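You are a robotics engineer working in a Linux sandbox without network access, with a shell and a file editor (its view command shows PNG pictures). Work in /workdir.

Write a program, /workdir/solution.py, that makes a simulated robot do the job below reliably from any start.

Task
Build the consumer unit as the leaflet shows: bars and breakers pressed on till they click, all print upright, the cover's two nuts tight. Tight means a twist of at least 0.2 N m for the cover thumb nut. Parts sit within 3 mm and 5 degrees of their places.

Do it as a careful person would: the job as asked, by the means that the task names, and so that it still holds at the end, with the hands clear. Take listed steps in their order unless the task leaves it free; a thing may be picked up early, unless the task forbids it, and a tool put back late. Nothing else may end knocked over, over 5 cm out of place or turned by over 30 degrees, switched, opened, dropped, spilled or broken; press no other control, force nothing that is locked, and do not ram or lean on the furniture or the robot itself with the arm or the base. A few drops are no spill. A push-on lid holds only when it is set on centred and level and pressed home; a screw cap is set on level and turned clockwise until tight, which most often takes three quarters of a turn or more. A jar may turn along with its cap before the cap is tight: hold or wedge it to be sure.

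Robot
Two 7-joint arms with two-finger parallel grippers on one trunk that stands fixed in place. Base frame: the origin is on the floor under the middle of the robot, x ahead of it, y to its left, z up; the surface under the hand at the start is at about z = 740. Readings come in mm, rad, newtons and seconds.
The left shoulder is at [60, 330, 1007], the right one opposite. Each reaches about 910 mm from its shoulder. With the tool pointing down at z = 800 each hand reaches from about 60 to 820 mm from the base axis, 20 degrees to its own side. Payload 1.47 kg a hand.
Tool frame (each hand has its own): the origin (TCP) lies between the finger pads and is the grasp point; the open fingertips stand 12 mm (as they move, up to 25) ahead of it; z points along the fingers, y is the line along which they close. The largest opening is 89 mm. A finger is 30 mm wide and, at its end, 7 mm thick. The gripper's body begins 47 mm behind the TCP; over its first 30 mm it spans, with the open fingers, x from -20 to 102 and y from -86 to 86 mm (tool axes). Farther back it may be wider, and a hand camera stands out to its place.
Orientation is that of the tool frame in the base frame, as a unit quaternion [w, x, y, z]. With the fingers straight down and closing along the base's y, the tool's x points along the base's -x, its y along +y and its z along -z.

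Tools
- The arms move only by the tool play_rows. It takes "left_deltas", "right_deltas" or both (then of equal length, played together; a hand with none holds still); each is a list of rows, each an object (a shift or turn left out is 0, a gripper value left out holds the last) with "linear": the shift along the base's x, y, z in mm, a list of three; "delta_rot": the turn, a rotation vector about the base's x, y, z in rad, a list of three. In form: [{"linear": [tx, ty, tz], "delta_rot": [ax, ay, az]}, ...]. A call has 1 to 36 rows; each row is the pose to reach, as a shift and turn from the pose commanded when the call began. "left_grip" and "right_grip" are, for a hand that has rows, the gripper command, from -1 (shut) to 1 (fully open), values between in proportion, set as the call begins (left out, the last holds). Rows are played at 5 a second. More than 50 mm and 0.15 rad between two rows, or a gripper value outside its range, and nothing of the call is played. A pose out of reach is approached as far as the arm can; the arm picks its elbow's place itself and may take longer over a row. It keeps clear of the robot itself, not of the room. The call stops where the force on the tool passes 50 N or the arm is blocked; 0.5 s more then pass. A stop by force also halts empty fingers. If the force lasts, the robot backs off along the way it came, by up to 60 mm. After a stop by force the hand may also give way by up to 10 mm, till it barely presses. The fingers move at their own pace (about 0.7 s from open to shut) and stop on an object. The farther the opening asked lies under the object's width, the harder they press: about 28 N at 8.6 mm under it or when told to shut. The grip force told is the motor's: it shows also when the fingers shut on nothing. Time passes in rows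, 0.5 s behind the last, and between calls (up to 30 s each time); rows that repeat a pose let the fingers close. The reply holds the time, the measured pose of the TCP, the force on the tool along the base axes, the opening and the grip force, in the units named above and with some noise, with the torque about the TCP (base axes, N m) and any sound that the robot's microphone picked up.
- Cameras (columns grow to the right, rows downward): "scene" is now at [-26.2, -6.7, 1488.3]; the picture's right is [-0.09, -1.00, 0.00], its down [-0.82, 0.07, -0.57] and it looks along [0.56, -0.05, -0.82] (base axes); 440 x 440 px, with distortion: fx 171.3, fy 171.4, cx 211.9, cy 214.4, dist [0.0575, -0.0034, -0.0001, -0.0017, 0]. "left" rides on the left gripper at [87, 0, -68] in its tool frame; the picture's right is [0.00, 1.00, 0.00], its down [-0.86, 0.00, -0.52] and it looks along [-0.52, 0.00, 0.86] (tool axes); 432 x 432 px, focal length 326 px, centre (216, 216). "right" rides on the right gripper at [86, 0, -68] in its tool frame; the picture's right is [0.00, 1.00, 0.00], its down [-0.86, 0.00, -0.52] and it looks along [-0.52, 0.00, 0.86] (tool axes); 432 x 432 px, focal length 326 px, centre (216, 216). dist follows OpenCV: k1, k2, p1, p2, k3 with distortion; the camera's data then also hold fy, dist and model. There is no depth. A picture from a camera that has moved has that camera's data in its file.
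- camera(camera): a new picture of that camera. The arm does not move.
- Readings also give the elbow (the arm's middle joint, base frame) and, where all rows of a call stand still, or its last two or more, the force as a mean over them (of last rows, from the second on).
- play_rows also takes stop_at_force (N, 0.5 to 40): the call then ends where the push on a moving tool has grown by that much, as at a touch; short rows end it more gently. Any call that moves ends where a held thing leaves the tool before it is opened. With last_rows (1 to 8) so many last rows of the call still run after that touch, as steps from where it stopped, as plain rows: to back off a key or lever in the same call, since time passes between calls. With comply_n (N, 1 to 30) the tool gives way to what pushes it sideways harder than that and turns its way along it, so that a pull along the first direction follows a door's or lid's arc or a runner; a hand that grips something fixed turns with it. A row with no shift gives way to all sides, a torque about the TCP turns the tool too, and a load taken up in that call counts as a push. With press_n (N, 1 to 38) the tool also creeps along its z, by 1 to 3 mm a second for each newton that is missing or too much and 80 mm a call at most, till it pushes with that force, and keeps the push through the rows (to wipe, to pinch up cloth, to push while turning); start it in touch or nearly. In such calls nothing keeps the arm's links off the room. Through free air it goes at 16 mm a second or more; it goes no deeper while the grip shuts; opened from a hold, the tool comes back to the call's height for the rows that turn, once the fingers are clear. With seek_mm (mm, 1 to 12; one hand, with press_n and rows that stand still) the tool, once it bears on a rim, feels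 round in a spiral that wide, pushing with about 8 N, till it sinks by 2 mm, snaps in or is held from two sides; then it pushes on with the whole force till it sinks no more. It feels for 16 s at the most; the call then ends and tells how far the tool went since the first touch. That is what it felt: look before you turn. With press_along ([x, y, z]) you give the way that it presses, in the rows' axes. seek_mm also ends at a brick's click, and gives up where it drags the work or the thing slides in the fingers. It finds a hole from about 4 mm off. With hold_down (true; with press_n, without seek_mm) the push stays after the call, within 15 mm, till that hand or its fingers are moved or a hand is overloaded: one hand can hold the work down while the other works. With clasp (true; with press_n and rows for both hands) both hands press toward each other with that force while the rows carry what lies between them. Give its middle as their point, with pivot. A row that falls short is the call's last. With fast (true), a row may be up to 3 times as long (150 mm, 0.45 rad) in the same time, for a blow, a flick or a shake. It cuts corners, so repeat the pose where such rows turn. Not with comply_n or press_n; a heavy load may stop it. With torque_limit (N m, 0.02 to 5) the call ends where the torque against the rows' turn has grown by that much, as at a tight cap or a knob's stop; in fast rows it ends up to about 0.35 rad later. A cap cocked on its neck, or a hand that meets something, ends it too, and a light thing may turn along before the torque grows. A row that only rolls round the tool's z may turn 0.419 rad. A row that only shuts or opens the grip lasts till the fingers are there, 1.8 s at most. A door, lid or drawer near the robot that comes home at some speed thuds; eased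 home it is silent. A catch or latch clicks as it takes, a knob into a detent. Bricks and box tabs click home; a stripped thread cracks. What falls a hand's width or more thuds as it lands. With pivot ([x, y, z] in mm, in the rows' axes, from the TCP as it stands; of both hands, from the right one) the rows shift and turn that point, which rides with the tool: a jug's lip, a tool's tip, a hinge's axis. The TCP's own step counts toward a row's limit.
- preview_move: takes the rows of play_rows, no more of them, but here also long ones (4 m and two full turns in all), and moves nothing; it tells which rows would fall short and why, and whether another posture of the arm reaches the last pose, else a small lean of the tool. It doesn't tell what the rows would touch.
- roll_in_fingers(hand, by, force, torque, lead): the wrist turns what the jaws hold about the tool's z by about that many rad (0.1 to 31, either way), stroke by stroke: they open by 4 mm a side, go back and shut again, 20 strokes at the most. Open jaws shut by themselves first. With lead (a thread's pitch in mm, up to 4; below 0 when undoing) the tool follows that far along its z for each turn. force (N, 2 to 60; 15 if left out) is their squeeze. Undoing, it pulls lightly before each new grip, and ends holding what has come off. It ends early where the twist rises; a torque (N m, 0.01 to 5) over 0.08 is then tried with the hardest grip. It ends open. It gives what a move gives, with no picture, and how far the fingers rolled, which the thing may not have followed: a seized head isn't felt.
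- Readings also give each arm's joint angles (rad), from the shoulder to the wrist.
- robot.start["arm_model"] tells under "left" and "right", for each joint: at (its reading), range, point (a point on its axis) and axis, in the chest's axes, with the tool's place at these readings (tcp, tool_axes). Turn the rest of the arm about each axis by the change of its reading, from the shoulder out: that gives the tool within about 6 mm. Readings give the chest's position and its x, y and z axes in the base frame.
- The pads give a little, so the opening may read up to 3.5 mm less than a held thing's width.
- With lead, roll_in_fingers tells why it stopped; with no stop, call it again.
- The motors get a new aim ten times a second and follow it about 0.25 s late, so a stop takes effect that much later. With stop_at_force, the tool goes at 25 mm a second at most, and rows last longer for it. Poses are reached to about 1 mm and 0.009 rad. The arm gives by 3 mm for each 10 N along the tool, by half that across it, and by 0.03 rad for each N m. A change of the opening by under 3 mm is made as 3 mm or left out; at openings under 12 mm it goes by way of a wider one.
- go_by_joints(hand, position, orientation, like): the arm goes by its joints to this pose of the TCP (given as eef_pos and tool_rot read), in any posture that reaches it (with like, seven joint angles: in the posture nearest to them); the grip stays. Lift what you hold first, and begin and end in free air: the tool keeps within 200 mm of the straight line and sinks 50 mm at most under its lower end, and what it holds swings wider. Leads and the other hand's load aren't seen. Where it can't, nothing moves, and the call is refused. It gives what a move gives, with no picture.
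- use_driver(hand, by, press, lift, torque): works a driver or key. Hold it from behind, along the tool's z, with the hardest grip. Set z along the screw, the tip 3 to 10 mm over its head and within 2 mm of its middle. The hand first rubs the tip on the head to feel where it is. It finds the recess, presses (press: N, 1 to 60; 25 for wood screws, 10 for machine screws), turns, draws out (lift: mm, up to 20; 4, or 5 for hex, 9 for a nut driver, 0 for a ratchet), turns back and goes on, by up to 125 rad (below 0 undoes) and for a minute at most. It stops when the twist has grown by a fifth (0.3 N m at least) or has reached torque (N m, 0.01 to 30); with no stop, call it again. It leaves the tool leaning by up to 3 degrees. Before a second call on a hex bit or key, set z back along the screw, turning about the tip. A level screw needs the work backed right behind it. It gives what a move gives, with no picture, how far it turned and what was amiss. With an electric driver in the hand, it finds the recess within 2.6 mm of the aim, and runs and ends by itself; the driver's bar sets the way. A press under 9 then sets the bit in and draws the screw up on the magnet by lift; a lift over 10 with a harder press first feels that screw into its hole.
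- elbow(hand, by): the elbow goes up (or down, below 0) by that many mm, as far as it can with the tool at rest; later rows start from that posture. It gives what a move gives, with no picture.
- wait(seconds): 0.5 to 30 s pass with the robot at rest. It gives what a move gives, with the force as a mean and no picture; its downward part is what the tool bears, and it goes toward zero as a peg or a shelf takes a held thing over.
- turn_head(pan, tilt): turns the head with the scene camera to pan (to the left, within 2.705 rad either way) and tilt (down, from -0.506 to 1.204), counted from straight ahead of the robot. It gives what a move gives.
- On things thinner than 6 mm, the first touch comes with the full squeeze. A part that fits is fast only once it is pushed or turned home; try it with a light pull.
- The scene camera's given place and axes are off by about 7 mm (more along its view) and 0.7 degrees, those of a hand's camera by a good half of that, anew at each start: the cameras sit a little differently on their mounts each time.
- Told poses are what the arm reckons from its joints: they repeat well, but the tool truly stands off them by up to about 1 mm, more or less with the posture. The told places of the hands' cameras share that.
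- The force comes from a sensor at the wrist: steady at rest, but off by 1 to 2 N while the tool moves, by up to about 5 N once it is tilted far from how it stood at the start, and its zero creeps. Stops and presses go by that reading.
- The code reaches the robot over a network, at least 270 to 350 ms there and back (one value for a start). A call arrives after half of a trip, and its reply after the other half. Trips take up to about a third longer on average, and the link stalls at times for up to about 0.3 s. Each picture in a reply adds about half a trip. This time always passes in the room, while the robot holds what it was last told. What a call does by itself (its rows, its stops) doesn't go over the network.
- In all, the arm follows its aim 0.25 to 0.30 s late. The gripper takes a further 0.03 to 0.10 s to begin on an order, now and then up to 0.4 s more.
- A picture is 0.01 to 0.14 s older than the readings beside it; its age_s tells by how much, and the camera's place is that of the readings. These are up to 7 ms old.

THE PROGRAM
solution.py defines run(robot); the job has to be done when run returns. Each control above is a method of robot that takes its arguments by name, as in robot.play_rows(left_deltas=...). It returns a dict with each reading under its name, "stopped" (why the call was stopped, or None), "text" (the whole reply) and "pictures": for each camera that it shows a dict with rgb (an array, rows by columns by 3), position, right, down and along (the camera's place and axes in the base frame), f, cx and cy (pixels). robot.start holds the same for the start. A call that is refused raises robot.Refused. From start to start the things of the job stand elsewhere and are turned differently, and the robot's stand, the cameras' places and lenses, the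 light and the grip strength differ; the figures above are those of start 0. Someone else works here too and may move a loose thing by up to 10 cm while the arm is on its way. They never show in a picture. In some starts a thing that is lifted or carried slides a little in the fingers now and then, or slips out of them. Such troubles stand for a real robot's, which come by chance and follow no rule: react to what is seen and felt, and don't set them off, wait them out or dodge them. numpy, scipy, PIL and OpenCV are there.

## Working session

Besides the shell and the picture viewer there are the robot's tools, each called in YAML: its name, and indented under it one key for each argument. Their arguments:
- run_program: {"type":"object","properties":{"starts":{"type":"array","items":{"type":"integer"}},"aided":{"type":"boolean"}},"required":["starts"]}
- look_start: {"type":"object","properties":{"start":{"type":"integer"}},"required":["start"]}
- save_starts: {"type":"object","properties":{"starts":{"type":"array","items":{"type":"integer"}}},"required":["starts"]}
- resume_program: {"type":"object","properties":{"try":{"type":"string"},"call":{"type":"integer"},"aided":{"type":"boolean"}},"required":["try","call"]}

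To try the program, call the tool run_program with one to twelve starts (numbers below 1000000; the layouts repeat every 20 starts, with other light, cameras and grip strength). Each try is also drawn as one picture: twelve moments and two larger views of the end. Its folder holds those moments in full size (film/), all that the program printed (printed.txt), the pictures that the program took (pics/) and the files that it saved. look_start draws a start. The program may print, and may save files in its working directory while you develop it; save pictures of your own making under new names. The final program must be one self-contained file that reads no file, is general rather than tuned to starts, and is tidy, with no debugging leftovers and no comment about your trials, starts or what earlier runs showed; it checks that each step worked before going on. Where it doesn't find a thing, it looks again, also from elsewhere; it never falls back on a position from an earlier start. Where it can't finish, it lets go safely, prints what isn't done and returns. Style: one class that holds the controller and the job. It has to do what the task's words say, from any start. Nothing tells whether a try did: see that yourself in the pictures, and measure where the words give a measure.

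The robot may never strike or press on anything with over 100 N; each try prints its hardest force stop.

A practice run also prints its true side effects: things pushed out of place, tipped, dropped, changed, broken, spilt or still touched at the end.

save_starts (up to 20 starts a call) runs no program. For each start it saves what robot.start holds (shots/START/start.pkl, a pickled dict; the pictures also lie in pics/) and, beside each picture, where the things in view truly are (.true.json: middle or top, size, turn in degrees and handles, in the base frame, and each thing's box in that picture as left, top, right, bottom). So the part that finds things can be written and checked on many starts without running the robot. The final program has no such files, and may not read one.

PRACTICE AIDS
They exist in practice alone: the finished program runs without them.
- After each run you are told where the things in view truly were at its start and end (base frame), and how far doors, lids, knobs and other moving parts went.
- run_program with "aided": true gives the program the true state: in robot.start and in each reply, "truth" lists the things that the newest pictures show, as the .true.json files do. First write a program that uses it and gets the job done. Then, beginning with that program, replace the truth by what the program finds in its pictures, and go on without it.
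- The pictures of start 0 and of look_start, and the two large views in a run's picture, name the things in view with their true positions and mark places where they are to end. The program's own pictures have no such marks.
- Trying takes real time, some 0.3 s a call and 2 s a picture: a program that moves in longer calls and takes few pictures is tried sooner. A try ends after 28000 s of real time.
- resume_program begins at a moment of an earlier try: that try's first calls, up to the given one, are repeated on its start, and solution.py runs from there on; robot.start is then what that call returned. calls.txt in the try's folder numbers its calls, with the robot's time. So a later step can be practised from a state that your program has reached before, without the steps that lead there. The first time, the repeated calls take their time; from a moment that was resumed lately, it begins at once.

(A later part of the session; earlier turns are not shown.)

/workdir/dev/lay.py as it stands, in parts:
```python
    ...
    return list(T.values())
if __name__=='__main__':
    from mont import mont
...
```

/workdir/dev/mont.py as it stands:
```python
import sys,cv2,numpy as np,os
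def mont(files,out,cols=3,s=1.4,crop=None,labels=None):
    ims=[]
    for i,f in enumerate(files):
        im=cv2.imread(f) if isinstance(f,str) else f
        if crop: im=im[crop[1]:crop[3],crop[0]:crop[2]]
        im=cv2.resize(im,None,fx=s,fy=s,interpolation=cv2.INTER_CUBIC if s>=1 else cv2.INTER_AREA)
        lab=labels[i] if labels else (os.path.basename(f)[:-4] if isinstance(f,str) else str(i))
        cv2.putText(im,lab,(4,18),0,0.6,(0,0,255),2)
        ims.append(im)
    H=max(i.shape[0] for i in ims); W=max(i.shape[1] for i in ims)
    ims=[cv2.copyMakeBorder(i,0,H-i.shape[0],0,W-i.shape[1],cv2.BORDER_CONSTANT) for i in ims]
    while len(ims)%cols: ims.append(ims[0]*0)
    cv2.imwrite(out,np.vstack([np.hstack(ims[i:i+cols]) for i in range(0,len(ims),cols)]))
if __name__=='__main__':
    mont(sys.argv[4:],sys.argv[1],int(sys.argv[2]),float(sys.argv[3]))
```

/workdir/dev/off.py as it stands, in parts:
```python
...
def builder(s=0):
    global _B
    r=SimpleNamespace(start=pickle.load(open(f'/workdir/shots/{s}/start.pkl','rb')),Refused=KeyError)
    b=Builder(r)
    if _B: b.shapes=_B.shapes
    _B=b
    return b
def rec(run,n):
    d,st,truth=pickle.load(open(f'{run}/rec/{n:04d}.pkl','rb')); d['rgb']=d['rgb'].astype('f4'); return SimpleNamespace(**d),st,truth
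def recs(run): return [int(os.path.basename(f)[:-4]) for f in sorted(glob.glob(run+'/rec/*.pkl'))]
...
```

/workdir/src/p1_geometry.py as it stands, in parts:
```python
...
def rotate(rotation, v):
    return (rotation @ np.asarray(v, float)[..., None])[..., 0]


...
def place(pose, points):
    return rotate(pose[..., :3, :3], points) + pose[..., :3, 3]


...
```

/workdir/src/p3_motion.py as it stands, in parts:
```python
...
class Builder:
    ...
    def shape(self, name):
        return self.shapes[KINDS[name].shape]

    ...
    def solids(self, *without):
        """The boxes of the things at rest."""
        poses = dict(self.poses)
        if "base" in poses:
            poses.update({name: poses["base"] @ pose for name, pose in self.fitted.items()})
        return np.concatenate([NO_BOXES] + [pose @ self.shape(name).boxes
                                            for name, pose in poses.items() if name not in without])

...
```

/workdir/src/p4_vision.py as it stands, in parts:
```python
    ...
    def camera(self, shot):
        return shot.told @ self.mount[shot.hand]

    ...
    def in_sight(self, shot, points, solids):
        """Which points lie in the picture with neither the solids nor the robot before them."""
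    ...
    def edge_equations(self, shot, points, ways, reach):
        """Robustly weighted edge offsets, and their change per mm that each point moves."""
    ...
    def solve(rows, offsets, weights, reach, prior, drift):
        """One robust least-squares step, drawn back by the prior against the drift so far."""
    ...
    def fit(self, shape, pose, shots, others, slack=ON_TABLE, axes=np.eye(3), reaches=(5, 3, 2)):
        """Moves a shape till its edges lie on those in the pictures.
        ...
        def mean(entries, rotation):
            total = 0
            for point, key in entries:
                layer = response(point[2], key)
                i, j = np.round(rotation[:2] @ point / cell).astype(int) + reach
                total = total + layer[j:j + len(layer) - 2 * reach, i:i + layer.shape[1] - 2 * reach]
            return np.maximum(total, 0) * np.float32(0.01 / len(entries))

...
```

run_program:
  starts: [41,42,43,44,45,46,47,48,49]
  aided: true

```text
start 41: the program ran to its end; ended at 135 s after 64 calls; force stops 0; side effects: none; picture: runs/013_start41/film.png
truly, at the start (base frame, mm): consumer unit base middle [541.0, -105.0, 776.0], turned 12.0 degrees; consumer unit cover middle [388.0, -369.0, 750.0], turned -90.0 degrees; neutral terminal bar middle [352.0, 131.0, 747.0], turned 100.0 degrees; earth terminal bar middle [302.0, -9.0, 753.0], turned -87.0 degrees; insulated busbar middle [365.0, -88.0, 753.0], turned -95.0 degrees; main switch module middle [539.0, 202.0, 758.0], turned -134.0 degrees; earth leakage module middle [620.0, 82.0, 758.0], turned 86.0 degrees; hob breaker module middle [371.0, 389.0, 749.0], turned -39.0 degrees; oven breaker module middle [315.0, 239.0, 749.0], turned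 25.0 degrees; socket breaker module middle [384.0, 271.0, 749.0], turned -65.0 degrees; fridge breaker module middle [561.0, 353.0, 749.0], turned 22.0 degrees; light breaker module middle [475.0, 154.0, 749.0], turned -88.0 degrees; cover thumb nut middle [621.0, -482.0, 748.0], turned -55.0 degrees; cover thumb nut middle [613.0, -315.0, 748.0], turned 42.0 degrees
truly, at the end (base frame, mm): consumer unit base middle [541.0, -105.0, 776.0], turned 12.0 degrees; consumer unit cover middle [388.0, -369.0, 750.0], turned -90.0 degrees; neutral terminal bar middle [352.0, 131.0, 747.0], turned 100.0 degrees; earth terminal bar middle [302.0, -9.0, 753.0], turned -87.0 degrees; insulated busbar middle [365.0, -88.0, 753.0], turned -95.0 degrees; main switch module middle [539.0, 202.0, 758.0], turned -134.0 degrees; earth leakage module middle [620.0, 82.0, 758.0], turned 86.0 degrees; hob breaker module middle [371.0, 389.0, 749.0], turned -39.0 degrees; oven breaker module middle [315.0, 239.0, 749.0], turned 25.0 degrees; socket breaker module middle [384.0, 271.0, 749.0], turned -65.0 degrees; fridge breaker module middle [561.0, 353.0, 749.0], turned 22.0 degrees; light breaker module middle [475.0, 154.0, 749.0], turned -88.0 degrees; cover thumb nut middle [621.0, -482.0, 748.0], turned -55.0 degrees; cover thumb nut middle [613.0, -315.0, 748.0], turned 42.0 degrees; leaflet middle [799.0, -187.0, 873.0], turned -90.0 degrees; tape measure middle [888.0, 408.0, 757.0], turned -120.0 degrees

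start 42: the program ran to its end; ended at 132 s after 63 calls; force stops 0; side effects: none; picture: runs/013_start42/film.png
truly, at the start (base frame, mm): consumer unit base middle [441.0, -100.0, 776.0], turned -91.0 degrees; consumer unit cover middle [364.0, -413.0, 750.0], turned -101.0 degrees; neutral terminal bar middle [288.0, -61.0, 747.0], turned 87.0 degrees; earth terminal bar middle [247.0, 51.0, 747.0], turned 129.0 degrees; insulated busbar middle [233.0, -123.0, 746.0], turned 95.0 degrees; main switch module middle [378.0, 103.0, 758.0], turned 102.0 degrees; earth leakage module middle [421.0, 350.0, 758.0], turned -159.0 degrees; hob breaker module middle [233.0, 230.0, 749.0], turned -135.0 degrees; oven breaker module middle [434.0, 228.0, 749.0], turned 128.0 degrees; socket breaker module middle [496.0, 106.0, 749.0], turned -29.0 degrees; fridge breaker module middle [560.0, 220.0, 749.0], turned -10.0 degrees; light breaker module middle [350.0, 231.0, 749.0], turned 63.0 degrees; cover thumb nut middle [541.0, -303.0, 748.0], turned 125.0 degrees; cover thumb nut middle [665.0, -326.0, 748.0], turned 133.0 degrees
truly, at the end (base frame, mm): consumer unit base middle [441.0, -100.0, 776.0], turned -91.0 degrees; consumer unit cover middle [364.0, -413.0, 750.0], turned -101.0 degrees; neutral terminal bar middle [288.0, -61.0, 747.0], turned 87.0 degrees; earth terminal bar middle [247.0, 51.0, 747.0], turned 129.0 degrees; insulated busbar middle [233.0, -123.0, 746.0], turned 95.0 degrees; main switch module middle [378.0, 103.0, 758.0], turned 102.0 degrees; earth leakage module middle [421.0, 350.0, 758.0], turned -159.0 degrees; hob breaker module middle [233.0, 230.0, 749.0], turned -135.0 degrees; oven breaker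 module middle [434.0, 228.0, 749.0], turned 128.0 degrees; socket breaker module middle [496.0, 106.0, 749.0], turned -29.0 degrees; fridge breaker module middle [560.0, 220.0, 749.0], turned -10.0 degrees; light breaker module middle [350.0, 231.0, 749.0], turned 63.0 degrees; cover thumb nut middle [541.0, -303.0, 748.0], turned 125.0 degrees; cover thumb nut middle [665.0, -326.0, 748.0], turned 133.0 degrees; leaflet middle [787.0, -47.0, 873.0], turned -98.0 degrees

start 43: the program ran to its end; ended at 127 s after 60 calls; force stops 0; side effects: none; picture: runs/013_start43/film.png
truly, at the start (base frame, mm): consumer unit base middle [515.0, -100.0, 776.0], turned -90.0 degrees; consumer unit cover middle [432.0, -394.0, 750.0], turned -177.0 degrees; neutral terminal bar middle [317.0, -172.0, 747.0], turned 60.0 degrees; earth terminal bar middle [306.0, 31.0, 747.0], turned 100.0 degrees; insulated busbar middle [383.0, -77.0, 746.0], turned 92.0 degrees; main switch module middle [521.0, 89.0, 758.0], turned -55.0 degrees; earth leakage module middle [418.0, 236.0, 758.0], turned -91.0 degrees; hob breaker module middle [449.0, 381.0, 749.0], turned 149.0 degrees; oven breaker module middle [627.0, 126.0, 749.0], turned 135.0 degrees; socket breaker module middle [391.0, 155.0, 749.0], turned -106.0 degrees; fridge breaker module middle [539.0, 252.0, 749.0], turned -15.0 degrees; light breaker module middle [343.0, 376.0, 749.0], turned -141.0 degrees; cover thumb nut middle [616.0, -406.0, 748.0], turned -32.0 degrees; cover thumb nut middle [666.0, -112.0, 748.0], turned 50.0 degrees
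truly, at the end (base frame, mm): consumer unit base middle [515.0, -100.0, 776.0], turned -90.0 degrees; consumer unit cover middle [432.0, -394.0, 750.0], turned -177.0 degrees; neutral terminal bar middle [317.0, -172.0, 747.0], turned 60.0 degrees; earth terminal bar middle [306.0, 31.0, 747.0], turned 100.0 degrees; insulated busbar middle [383.0, -77.0, 746.0], turned 92.0 degrees; main switch module middle [521.0, 89.0, 758.0], turned -55.0 degrees; earth leakage module middle [418.0, 236.0, 758.0], turned -91.0 degrees; hob breaker module middle [449.0, 381.0, 749.0], turned 149.0 degrees; oven breaker module middle [627.0, 126.0, 749.0], turned 135.0 degrees; socket breaker module middle [391.0, 155.0, 749.0], turned -106.0 degrees; fridge breaker module middle [539.0, 252.0, 749.0], turned -15.0 degrees; light breaker module middle [343.0, 376.0, 749.0], turned -141.0 degrees; cover thumb nut middle [616.0, -406.0, 748.0], turned -32.0 degrees; cover thumb nut middle [666.0, -112.0, 748.0], turned 50.0 degrees; leaflet middle [823.0, -117.0, 873.0], turned -97.0 degrees; tape measure middle [888.0, 408.0, 757.0], turned -120.0 degrees

start 44: the program ran to its end; ended at 137 s after 66 calls; force stops 0; side effects: none; picture: runs/013_start44/film.png
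truly, at the start (base frame, mm): consumer unit base middle [452.0, -6.0, 776.0], turned -87.0 degrees; consumer unit cover middle [366.0, -365.0, 750.0], turned 27.0 degrees; neutral terminal bar middle [483.0, -178.0, 747.0], turned 161.0 degrees; earth terminal bar middle [250.0, 93.0, 747.0], turned -53.0 degrees; insulated busbar middle [323.0, 45.0, 753.0], turned -89.0 degrees; main switch module middle [272.0, 221.0, 758.0], turned 128.0 degrees; earth leakage module middle [613.0, -62.0, 758.0], turned 155.0 degrees; hob breaker module middle [433.0, 405.0, 749.0], turned -59.0 degrees; oven breaker module middle [613.0, 317.0, 749.0], turned 31.0 degrees; socket breaker module middle [387.0, 228.0, 749.0], turned 162.0 degrees; fridge breaker module middle [317.0, 501.0, 749.0], turned 177.0 degrees; light breaker module middle [317.0, 376.0, 749.0], turned 96.0 degrees; cover thumb nut middle [312.0, -181.0, 748.0], turned 93.0 degrees; cover thumb nut middle [597.0, -273.0, 748.0], turned 162.0 degrees; leaflet middle [782.0, -37.0, 873.0], turned -91.0 degrees
truly, at the end (base frame, mm): consumer unit base middle [452.0, -6.0, 776.0], turned -87.0 degrees; consumer unit cover middle [366.0, -365.0, 750.0], turned 27.0 degrees; neutral terminal bar middle [483.0, -178.0, 747.0], turned 161.0 degrees; earth terminal bar middle [250.0, 93.0, 747.0], turned -53.0 degrees; insulated busbar middle [323.0, 45.0, 753.0], turned -89.0 degrees; main switch module middle [272.0, 221.0, 758.0], turned 128.0 degrees; earth leakage module middle [613.0, -62.0, 758.0], turned 155.0 degrees; hob breaker module middle [433.0, 405.0, 749.0], turned -59.0 degrees; oven breaker module middle [613.0, 317.0, 749.0], turned 31.0 degrees; socket breaker module middle [387.0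, 228.0, 749.0], turned 162.0 degrees; fridge breaker module middle [317.0, 501.0, 749.0], turned 177.0 degrees; light breaker module middle [317.0, 376.0, 749.0], turned 96.0 degrees; cover thumb nut middle [312.0, -181.0, 748.0], turned 93.0 degrees; cover thumb nut middle [597.0, -273.0, 748.0], turned 162.0 degrees; leaflet middle [782.0, -37.0, 873.0], turned -91.0 degrees; wall plug box middle [840.0, -510.0, 770.0], turned -84.0 degrees

start 45: the program ran to its end; ended at 133 s after 63 calls; force stops 0; side effects: none; picture: runs/013_start45/film.png
truly, at the start (base frame, mm): consumer unit base middle [556.0, -68.0, 776.0], turned -86.0 degrees; consumer unit cover middle [478.0, -458.0, 750.0], turned -8.0 degrees; neutral terminal bar middle [376.0, 94.0, 747.0], turned 75.0 degrees; earth terminal bar middle [396.0, -261.0, 747.0], turned -165.0 degrees; insulated busbar middle [382.0, -45.0, 753.0], turned -103.0 degrees; main switch module middle [475.0, 130.0, 758.0], turned -19.0 degrees; earth leakage module middle [713.0, 124.0, 758.0], turned -179.0 degrees; hob breaker module middle [408.0, 429.0, 749.0], turned 7.0 degrees; oven breaker module middle [340.0, 242.0, 749.0], turned -178.0 degrees; socket breaker module middle [638.0, 240.0, 749.0], turned -129.0 degrees; fridge breaker module middle [492.0, 281.0, 749.0], turned -173.0 degrees; light breaker module middle [612.0, 126.0, 749.0], turned -78.0 degrees; cover thumb nut middle [539.0, -282.0, 748.0], turned -135.0 degrees; cover thumb nut middle [700.0, -283.0, 748.0], turned -1.0 degrees
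truly, at the end (base frame, mm): consumer unit base middle [556.0, -68.0, 776.0], turned -86.0 degrees; consumer unit cover middle [478.0, -458.0, 750.0], turned -8.0 degrees; neutral terminal bar middle [376.0, 94.0, 747.0], turned 75.0 degrees; earth terminal bar middle [396.0, -261.0, 747.0], turned -165.0 degrees; insulated busbar middle [382.0, -45.0, 753.0], turned -103.0 degrees; main switch module middle [475.0, 130.0, 758.0], turned -19.0 degrees; earth leakage module middle [713.0, 124.0, 758.0], turned -179.0 degrees; hob breaker module middle [408.0, 429.0, 749.0], turned 7.0 degrees; oven breaker module middle [340.0, 242.0, 749.0], turned -178.0 degrees; socket breaker module middle [638.0, 240.0, 749.0], turned -129.0 degrees; fridge breaker module middle [492.0, 281.0, 749.0], turned -173.0 degrees; light breaker module middle [612.0, 126.0, 749.0], turned -78.0 degrees; cover thumb nut middle [539.0, -282.0, 748.0], turned -135.0 degrees; cover thumb nut middle [700.0, -283.0, 748.0], turned -1.0 degrees; leaflet middle [884.0, -118.0, 873.0], turned -94.0 degrees; tape measure middle [938.0, 458.0, 757.0], turned -120.0 degrees

start 46: the program ran to its end; ended at 127 s after 63 calls; force stops 0; side effects: none; picture: runs/013_start46/film.png
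truly, at the start (base frame, mm): consumer unit base middle [500.0, -24.0, 776.0], turned -87.0 degrees; consumer unit cover middle [502.0, -381.0, 750.0], turned -1.0 degrees; neutral terminal bar middle [350.0, -77.0, 747.0], turned 87.0 degrees; earth terminal bar middle [342.0, 77.0, 747.0], turned 62.0 degrees; insulated busbar middle [301.0, -163.0, 746.0], turned -87.0 degrees; main switch module middle [593.0, 196.0, 758.0], turned 69.0 degrees; earth leakage module middle [310.0, 229.0, 758.0], turned -32.0 degrees; hob breaker module middle [480.0, 264.0, 749.0], turned 180.0 degrees; oven breaker module middle [582.0, 336.0, 775.0], turned 57.0 degrees; socket breaker module middle [444.0, 422.0, 749.0], turned 98.0 degrees; fridge breaker module middle [450.0, 149.0, 749.0], turned 94.0 degrees; light breaker module middle [646.0, -93.0, 749.0], turned 178.0 degrees; cover thumb nut middle [703.0, -276.0, 748.0], turned -118.0 degrees; cover thumb nut middle [559.0, -235.0, 748.0], turned 131.0 degrees; leaflet middle [819.0, 3.0, 873.0], turned -95.0 degrees
truly, at the end (base frame, mm): consumer unit base middle [500.0, -24.0, 776.0], turned -87.0 degrees; consumer unit cover middle [502.0, -381.0, 750.0], turned -1.0 degrees; neutral terminal bar middle [350.0, -77.0, 747.0], turned 87.0 degrees; earth terminal bar middle [342.0, 77.0, 747.0], turned 62.0 degrees; insulated busbar middle [301.0, -163.0, 746.0], turned -87.0 degrees; main switch module middle [593.0, 196.0, 758.0], turned 69.0 degrees; earth leakage module middle [310.0, 229.0, 758.0], turned -32.0 degrees; hob breaker module middle [480.0, 264.0, 749.0], turned 180.0 degrees; socket breaker module middle [444.0, 422.0, 749.0], turned 98.0 degrees; fridge breaker module middle [450.0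, 149.0, 749.0], turned 94.0 degrees; light breaker module middle [646.0, -93.0, 749.0], turned 178.0 degrees; cover thumb nut middle [703.0, -276.0, 748.0], turned -118.0 degrees; cover thumb nut middle [559.0, -235.0, 748.0], turned 131.0 degrees; leaflet middle [819.0, 3.0, 873.0], turned -95.0 degrees

start 47: the program ran to its end; ended at 124 s after 62 calls; force stops 0; side effects: none; picture: runs/013_start47/film.png
truly, at the start (base frame, mm): consumer unit base middle [497.0, -136.0, 776.0], turned 13.0 degrees; consumer unit cover middle [389.0, -435.0, 750.0], turned -90.0 degrees; neutral terminal bar middle [254.0, -230.0, 747.0], turned 83.0 degrees; earth terminal bar middle [272.0, -58.0, 747.0], turned -89.0 degrees; insulated busbar middle [315.0, -202.0, 753.0], turned -105.0 degrees; main switch module middle [361.0, 359.0, 758.0], turned 27.0 degrees; earth leakage module middle [540.0, 256.0, 758.0], turned -90.0 degrees; hob breaker module middle [237.0, 44.0, 749.0], turned -144.0 degrees; oven breaker module middle [556.0, 81.0, 749.0], turned -161.0 degrees; socket breaker module middle [308.0, 136.0, 749.0], turned -65.0 degrees; fridge breaker module middle [427.0, 158.0, 749.0], turned -74.0 degrees; light breaker module middle [301.0, 246.0, 749.0], turned 5.0 degrees; cover thumb nut middle [626.0, -332.0, 748.0], turned 160.0 degrees; cover thumb nut middle [578.0, -400.0, 748.0], turned -178.0 degrees
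truly, at the end (base frame, mm): consumer unit base middle [497.0, -136.0, 776.0], turned 13.0 degrees; consumer unit cover middle [389.0, -435.0, 750.0], turned -90.0 degrees; neutral terminal bar middle [254.0, -230.0, 747.0], turned 83.0 degrees; earth terminal bar middle [272.0, -58.0, 747.0], turned -89.0 degrees; insulated busbar middle [315.0, -202.0, 753.0], turned -105.0 degrees; main switch module middle [361.0, 359.0, 758.0], turned 27.0 degrees; earth leakage module middle [540.0, 256.0, 758.0], turned -90.0 degrees; hob breaker module middle [237.0, 44.0, 749.0], turned -144.0 degrees; oven breaker module middle [556.0, 81.0, 749.0], turned -161.0 degrees; socket breaker module middle [308.0, 136.0, 749.0], turned -65.0 degrees; fridge breaker module middle [427.0, 158.0, 749.0], turned -74.0 degrees; light breaker module middle [301.0, 246.0, 749.0], turned 5.0 degrees; cover thumb nut middle [578.0, -400.0, 748.0], turned -178.0 degrees; wall plug box middle [840.0, -660.0, 770.0], turned -84.0 degrees; tape measure middle [838.0, 358.0, 757.0], turned -120.0 degrees

start 48: the program ran to its end; ended at 130 s after 60 calls; force stops 0; side effects: none; picture: runs/013_start48/film.png
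truly, at the start (base frame, mm): consumer unit base middle [588.0, -51.0, 776.0], turned -20.0 degrees; consumer unit cover middle [460.0, -373.0, 750.0], turned -84.0 degrees; neutral terminal bar middle [351.0, -152.0, 747.0], turned -75.0 degrees; earth terminal bar middle [355.0, 10.0, 747.0], turned -137.0 degrees; insulated busbar middle [418.0, -50.0, 753.0], turned -90.0 degrees; main switch module middle [372.0, 113.0, 758.0], turned 109.0 degrees; earth leakage module middle [683.0, 165.0, 758.0], turned -72.0 degrees; hob breaker module middle [608.0, 346.0, 749.0], turned -141.0 degrees; oven breaker module middle [515.0, 216.0, 749.0], turned -155.0 degrees; socket breaker module middle [393.0, 214.0, 749.0], turned -93.0 degrees; fridge breaker module middle [562.0, 129.0, 749.0], turned -53.0 degrees; light breaker module middle [530.0, 467.0, 749.0], turned 34.0 degrees; cover thumb nut middle [616.0, -305.0, 748.0], turned -73.0 degrees; cover thumb nut middle [642.0, -232.0, 748.0], turned -177.0 degrees
truly, at the end (base frame, mm): consumer unit base middle [588.0, -51.0, 776.0], turned -20.0 degrees; consumer unit cover middle [460.0, -373.0, 750.0], turned -84.0 degrees; neutral terminal bar middle [351.0, -152.0, 747.0], turned -75.0 degrees; earth terminal bar middle [355.0, 10.0, 747.0], turned -137.0 degrees; insulated busbar middle [418.0, -50.0, 753.0], turned -90.0 degrees; main switch module middle [372.0, 113.0, 758.0], turned 109.0 degrees; earth leakage module middle [683.0, 165.0, 758.0], turned -72.0 degrees; hob breaker module middle [608.0, 346.0, 749.0], turned -141.0 degrees; oven breaker module middle [515.0, 216.0, 749.0], turned -155.0 degrees; socket breaker module middle [393.0, 214.0, 749.0], turned -93.0 degrees; fridge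 breaker module middle [562.0, 129.0, 749.0], turned -53.0 degrees; cover thumb nut middle [616.0, -305.0, 748.0], turned -73.0 degrees; cover thumb nut middle [642.0, -232.0, 748.0], turned -177.0 degrees

start 49: the program ran to its end; ended at 123 s after 62 calls; force stops 0; side effects: none; picture: runs/013_start49/film.png
truly, at the start (base frame, mm): consumer unit base middle [498.0, -130.0, 776.0], turned -97.0 degrees; consumer unit cover middle [401.0, -481.0, 750.0], turned -160.0 degrees; neutral terminal bar middle [261.0, -269.0, 747.0], turned 68.0 degrees; earth terminal bar middle [340.0, 33.0, 747.0], turned -114.0 degrees; insulated busbar middle [529.0, 80.0, 746.0], turned 175.0 degrees; main switch module middle [457.0, 182.0, 758.0], turned -75.0 degrees; earth leakage module middle [591.0, 187.0, 758.0], turned 105.0 degrees; hob breaker module middle [261.0, 272.0, 749.0], turned -27.0 degrees; oven breaker module middle [310.0, 143.0, 749.0], turned -171.0 degrees; socket breaker module middle [559.0, 314.0, 749.0], turned 160.0 degrees; fridge breaker module middle [296.0, -69.0, 749.0], turned -83.0 degrees; light breaker module middle [378.0, 341.0, 749.0], turned -164.0 degrees; cover thumb nut middle [330.0, -258.0, 748.0], turned 53.0 degrees; cover thumb nut middle [670.0, -400.0, 748.0], turned -152.0 degrees; leaflet middle [755.0, -78.0, 873.0], turned -89.0 degrees
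truly, at the end (base frame, mm): consumer unit base middle [498.0, -130.0, 776.0], turned -97.0 degrees; consumer unit cover middle [401.0, -481.0, 750.0], turned -160.0 degrees; neutral terminal bar middle [261.0, -269.0, 747.0], turned 68.0 degrees; earth terminal bar middle [340.0, 33.0, 747.0], turned -114.0 degrees; insulated busbar middle [529.0, 80.0, 746.0], turned 175.0 degrees; main switch module middle [457.0, 182.0, 758.0], turned -75.0 degrees; earth leakage module middle [591.0, 187.0, 758.0], turned 105.0 degrees; hob breaker module middle [261.0, 272.0, 749.0], turned -27.0 degrees; oven breaker module middle [310.0, 143.0, 749.0], turned -171.0 degrees; socket breaker module middle [559.0, 314.0, 749.0], turned 160.0 degrees; fridge breaker module middle [296.0, -69.0, 749.0], turned -83.0 degrees; light breaker module middle [378.0, 341.0, 749.0], turned -164.0 degrees; cover thumb nut middle [330.0, -258.0, 748.0], turned 53.0 degrees; leaflet middle [755.0, -78.0, 873.0], turned -89.0 degrees; tape measure middle [838.0, 408.0, 757.0], turned -120.0 degrees; wall plug box middle [840.0, -610.0, 770.0], turned -84.0 degrees
```

```bash
cd /workdir; for d in runs/013_*; do echo $d; grep -h -E 'TOUCH|^!!|REFUSED|^calib' $d/log.txt | cut -c1-220; grep -h '^detect' $d/log.txt | tail -1 | sed 's/.*missing \(\[[^]]*\]\).*/\1/'; done
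```

```text
runs/013_start41
calibrated cpu 0.459 table 739.964 base [ 539.85 -105.44  739.96    0.      0.     11.56] L [-3.3  -0.78 -6.26  0.13  0.01 -0.38] [1.   1.01 0.99] R [-5.2  -4.01  0.06  0.3  -0.2  -0.29] [1.02 1.01 0.97]
TOUCH left table 739.964 [(741.73, -0.0), (740.73, -0.0), (739.93, 1.3), (739.83, 5.0), (739.73, 7.2)]
TOUCH right table 739.964 [(741.53, 0.1), (740.63, 0.1), (740.43, 2.1), (740.43, 5.0), (740.33, 7.1)]
[]
runs/013_start42
calibrated cpu 0.477 table 738.900 base [ 441.49 -100.11  738.9     0.     -0.    -91.18] L [ 4.71  1.74  6.69 -0.15 -0.18  0.13] [0.9  1.02 1.11] R [-0.74  0.99  2.46  0.06  0.02 -0.07] [0.97 1.   1.03]
TOUCH left table 738.900 [(741.22, 0.1), (740.22, 1.9), (740.12, 4.5), (740.12, 4.8), (740.12, 6.6)]
TOUCH right table 738.900 [(739.92, -0.1), (738.92, 0.5), (738.92, 2.4), (738.92, 4.5), (738.82, 6.3)]
[]
runs/013_start43
calibrated cpu 0.469 table 739.323 base [ 514.28 -100.27  739.32    0.      0.    -90.01] L [ 3.87  2.08  0.5   0.61 -0.15  0.24] [0.98 1.   1.02] R [1.84 2.75 6.72 0.02 0.34 0.27] [0.96 1.   1.04]
TOUCH left table 739.323 [(741.11, 0.5), (740.12, 0.7), (740.02, 2.5), (740.02, 5.0), (739.92, 6.7)]
TOUCH right table 739.323 [(740.85, 0.6), (740.05, 0.7), (739.95, 2.7), (739.95, 5.2), (739.95, 7.1)]
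[]
runs/013_start44
calibrated cpu 0.480 table 739.107 base [452.1   -6.27 739.11  -0.     0.   -86.85] L [-2.78 -2.02 -7.3   0.18 -0.23 -0.11] [0.95 0.99 1.07] R [ 1.68 -0.36 -2.26  0.73  0.24  0.01] [0.94 0.99 1.08]
TOUCH left table 739.107 [(740.45, 0.2), (740.25, 1.6), (740.15, 2.7), (740.15, 4.6), (740.15, 6.4)]
TOUCH right table 739.107 [(741.0, 0.4), (740.5, 1.2), (740.4, 2.6), (740.4, 4.8), (740.3, 6.5)]
[]
runs/013_start45
calibrated cpu 0.456 table 738.867 base [555.94 -68.13 738.87  -0.    -0.   -85.58] L [-4.61 -2.74  9.28  0.09  0.1   0.23] [0.97 0.99 1.03] R [ 4.49  2.47  0.94 -0.44 -0.    0.24] [0.91 1.01 1.1 ]
TOUCH left table 738.867 [(741.61, 0.4), (740.41, 0.5), (740.31, 2.5), (740.21, 5.1), (740.23, 7.2)]
TOUCH right table 738.867 [(740.53, 0.2), (739.73, 1.0), (739.73, 2.8), (739.63, 4.9), (739.63, 6.9)]
[]
runs/013_start46
calibrated cpu 0.482 table 739.207 base [499.31 -24.62 739.21  -0.    -0.   -86.93] L [-2.65  1.   -1.   -0.24 -0.01 -0.26] [0.97 1.01 1.02] R [-1.52 -2.67  4.17  0.21  0.25 -0.13] [0.94 1.01 1.05]
TOUCH left table 739.207 [(741.83, 0.5), (740.83, 0.4), (740.13, 1.4), (740.13, 3.4), (740.13, 6.1)]
TOUCH right table 739.207 [(740.83, 0.6), (740.23, 1.1), (740.23, 2.9), (740.23, 4.8), (740.23, 6.7)]
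[]
runs/013_start47
calibrated cpu 0.505 table 738.534 base [ 495.57 -137.09  738.53   -0.      0.     13.47] L [-0.78 -2.95  6.08  0.3   0.09  0.02] [0.98 1.   1.02] R [ 1.25  3.29  0.32  0.59 -0.03  0.11] [1.01 1.   0.99]
TOUCH left table 738.534 [(741.15, 0.5), (740.05, 0.7), (740.05, 3.0), (740.05, 5.6), (739.95, 8.1)]
TOUCH right table 738.534 [(741.23, 0.2), (740.13, 0.2), (739.41, 1.4), (739.31, 5.0), (739.33, 7.0)]
[]
runs/013_start48
calibrated cpu 0.546 table 739.795 base [587.28 -51.04 739.79  -0.    -0.   -19.56] L [-4.47 -4.5   7.54 -0.12  0.12  0.42] [1.03 0.98 0.99] R [ 4.83  0.18  2.98 -0.1  -0.17 -0.17] [0.9  1.01 1.11]
TOUCH left table 739.795 [(742.03, 0.7), (741.13, 0.3), (740.63, 1.3), (740.53, 3.5), (740.53, 6.3)]
TOUCH right table 739.795 [(742.13, 0.3), (740.63, 0.1), (740.13, 1.5), (740.13, 4.5), (740.03, 6.4)]
[]
runs/013_start49
calibrated cpu 0.471 table 739.092 base [ 497.44 -130.36  739.09    0.      0.    -97.38] L [ 5.11  1.03 -6.88  0.18 -0.18 -0.15] [0.93 1.02 1.06] R [ 3.12  2.91  7.74  0.23  0.23 -0.36] [0.99 1.01 0.99]
TOUCH left table 739.092 [(741.1, 0.3), (740.1, 0.6), (740.13, 2.9), (740.13, 5.4), (740.13, 8.0)]
TOUCH right table 739.092 [(741.13, 0.2), (740.33, 0.6), (740.23, 2.6), (740.23, 4.9), (740.23, 6.9)]
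[]
```

```bash
cd /workdir/dev; cat > t4.py <<'EOF'
from off import *
import collections
b=builder()
def load(run):
    st=pickle.load(open(run+'/state.pkl','rb')); b.__dict__.update(st)
    return [rec(run,n)[0] for n in recs(run)]
def residuals(shape,pose,shots,others,acc):
    P,W=place(pose,shape.edges),rotate(pose[:3,:3],shape.edge_ways)
    sol=np.concatenate([others,pose@shape.boxes])
    for sh in shots:
        seen=b.in_sight(sh,P,sol)
        if seen.sum()<5: continue
        r,o,w=b.edge_equations(sh,P[seen],W[seen],2); r=r@pose[:3,:3]
        for i,rr,oo,ww in zip(np.flatnonzero(seen),r,o,w):
            e,d=shape.edges[i],shape.edge_ways[i]; k=abs(d).argmax()
            if abs(d[k])>.999 and i>=getattr(shape,'nm',0): key=('xyz'[k],)+tuple(np.round(np.delete(e,k),1).tolist())
            else: key=('ring',round(abs(e[1])))
            acc[key].append((*rr,oo,ww))
def report(acc,minn=150):
    for key in sorted(acc,key=str):
        A=np.array(acc[key]); 
        if len(A)<minn: continue
        x=np.zeros(3)
        for it in range(5):
            w=A[:,4]/(1+((A[:,3]-A[:,:3]@x)/.5)**2)**2
            x=np.linalg.solve((A[:,:3].T*w)@A[:,:3]+np.eye(3)*1,(A[:,:3].T*w)@A[:,3])
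        print(key,len(A),'found %.2f'%(w.mean()),x)
if __name__=='__main__':
    acc=collections.defaultdict(list)
    for run in sorted(glob.glob('/workdir/runs/013_*')):
        shots=load(run); b.shapes['base'].nm=192
        residuals(b.shapes['base'],b.poses['base'],shots[8:],b.solids('base'),acc)
        Z_=[]
        for sh in shots:
            if b.in_sight(sh,place(b.poses['base'],b.shapes['base'].edges),b.solids()).sum()>300:
                c=b.camera(sh); p=b.fit(b.shapes['base'],b.poses['base'],[sh],b.solids('base'),(9,9,9,.1,.1,.1),reaches=(3,2,2))
                Z_.append(np.round((p[:3,3]-b.poses['base'][:3,3])@c[:3,:3],1).tolist())
        if run[-1] in '12': print(Z_)
    report(acc,500)
EOF
python t4.py
```

```text
[[0.1, -0.4, 0.3], [0.1, 0.2, -0.3], [0.1, -0.1, -0.1], [0.0, 0.3, -0.6], [0.0, 0.2, 0.2], [-0.5, -0.0, -0.3], [0.6, -0.1, -0.6], [-0.1, -0.2, 0.2], [0.7, 0.1, -0.0], [-0.4, -0.1, 0.1], [1.3, 0.1, -0.8], [0.0, -0.0, 0.2]]
[[0.1, -0.2, 0.1], [-0.0, -0.0, 0.2], [-0.5, 0.3, -0.1], [-0.3, -0.1, 0.1], [0.1, 0.0, 0.3], [0.2, -0.2, -0.0], [0.1, 0.2, -0.1], [-0.1, -0.1, -0.1], [-0.1, 0.2, 0.1], [0.1, 0.1, 0.1], [0.2, -0.1, 0.1]]
('ring', 100) 1204 found 0.50 [-0.03 -0.02 -1.29]
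('ring', 97) 5439 found 0.47 [0.04 0.01 0.01]
('x', -100.0, 0.0) 550 found 0.66 [-0.    0.06  0.3 ]
('x', -100.0, 54.0) 2495 found 0.59 [ 0.   -0.02 -0.14]
('x', -25.5, 10.8) 965 found 0.67 [-0.    0.18  0.38]
('x', -25.5, 12.8) 1931 found 0.59 [-0.   -0.03 -0.86]
('x', -49.5, 3.0) 1724 found 0.74 [-0.   -0.07  0.32]
('x', -61.5, 3.0) 1532 found 0.60 [-0.    0.15  0.37]
('x', -7.0, 12.8) 1941 found 0.62 [-0.    0.35  0.21]
('x', -97.0, 54.0) 2543 found 0.59 [ 0.   -0.1   0.09]
('x', 100.0, 54.0) 2565 found 0.59 [ 0.    0.   -0.18]
('x', 3.9, 12.8) 1941 found 0.69 [-0.   -0.06  0.21]
('x', 47.8, 12.0) 864 found 0.42 [-0.   -0.11 -0.44]
('x', 47.8, 3.0) 616 found 0.51 [-0.   -0.05  1.  ]
('x', 50.3, 12.0) 576 found 0.44 [-0.   -0.1  -0.08]
('x', 51.0, 3.0) 1544 found 0.60 [-0.    0.18  0.42]
('x', 65.0, 3.0) 1738 found 0.62 [-0.   -0.09  0.21]
('x', 65.7, 12.0) 575 found 0.43 [-0.   -0.1  -0.34]
('x', 68.2, 12.0) 862 found 0.44 [-0.    0.2  -0.42]
('x', 9.5, 10.8) 1150 found 0.63 [ 0.   -0.13  0.88]
('x', 9.5, 12.8) 1931 found 0.63 [ 0.    0.02 -0.4 ]
('x', 97.0, 54.0) 2595 found 0.56 [-0.    0.04 -0.26]
('y', -115.0, 54.0) 1944 found 0.48 [-0.17  0.   -0.14]
('y', -118.0, 54.0) 1991 found 0.49 [ 0.07  0.   -0.02]
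('y', 115.0, 54.0) 1943 found 0.51 [ 0.14 -0.   -0.13]
('y', 118.0, 54.0) 2002 found 0.51 [-0.15 -0.    0.02]
```

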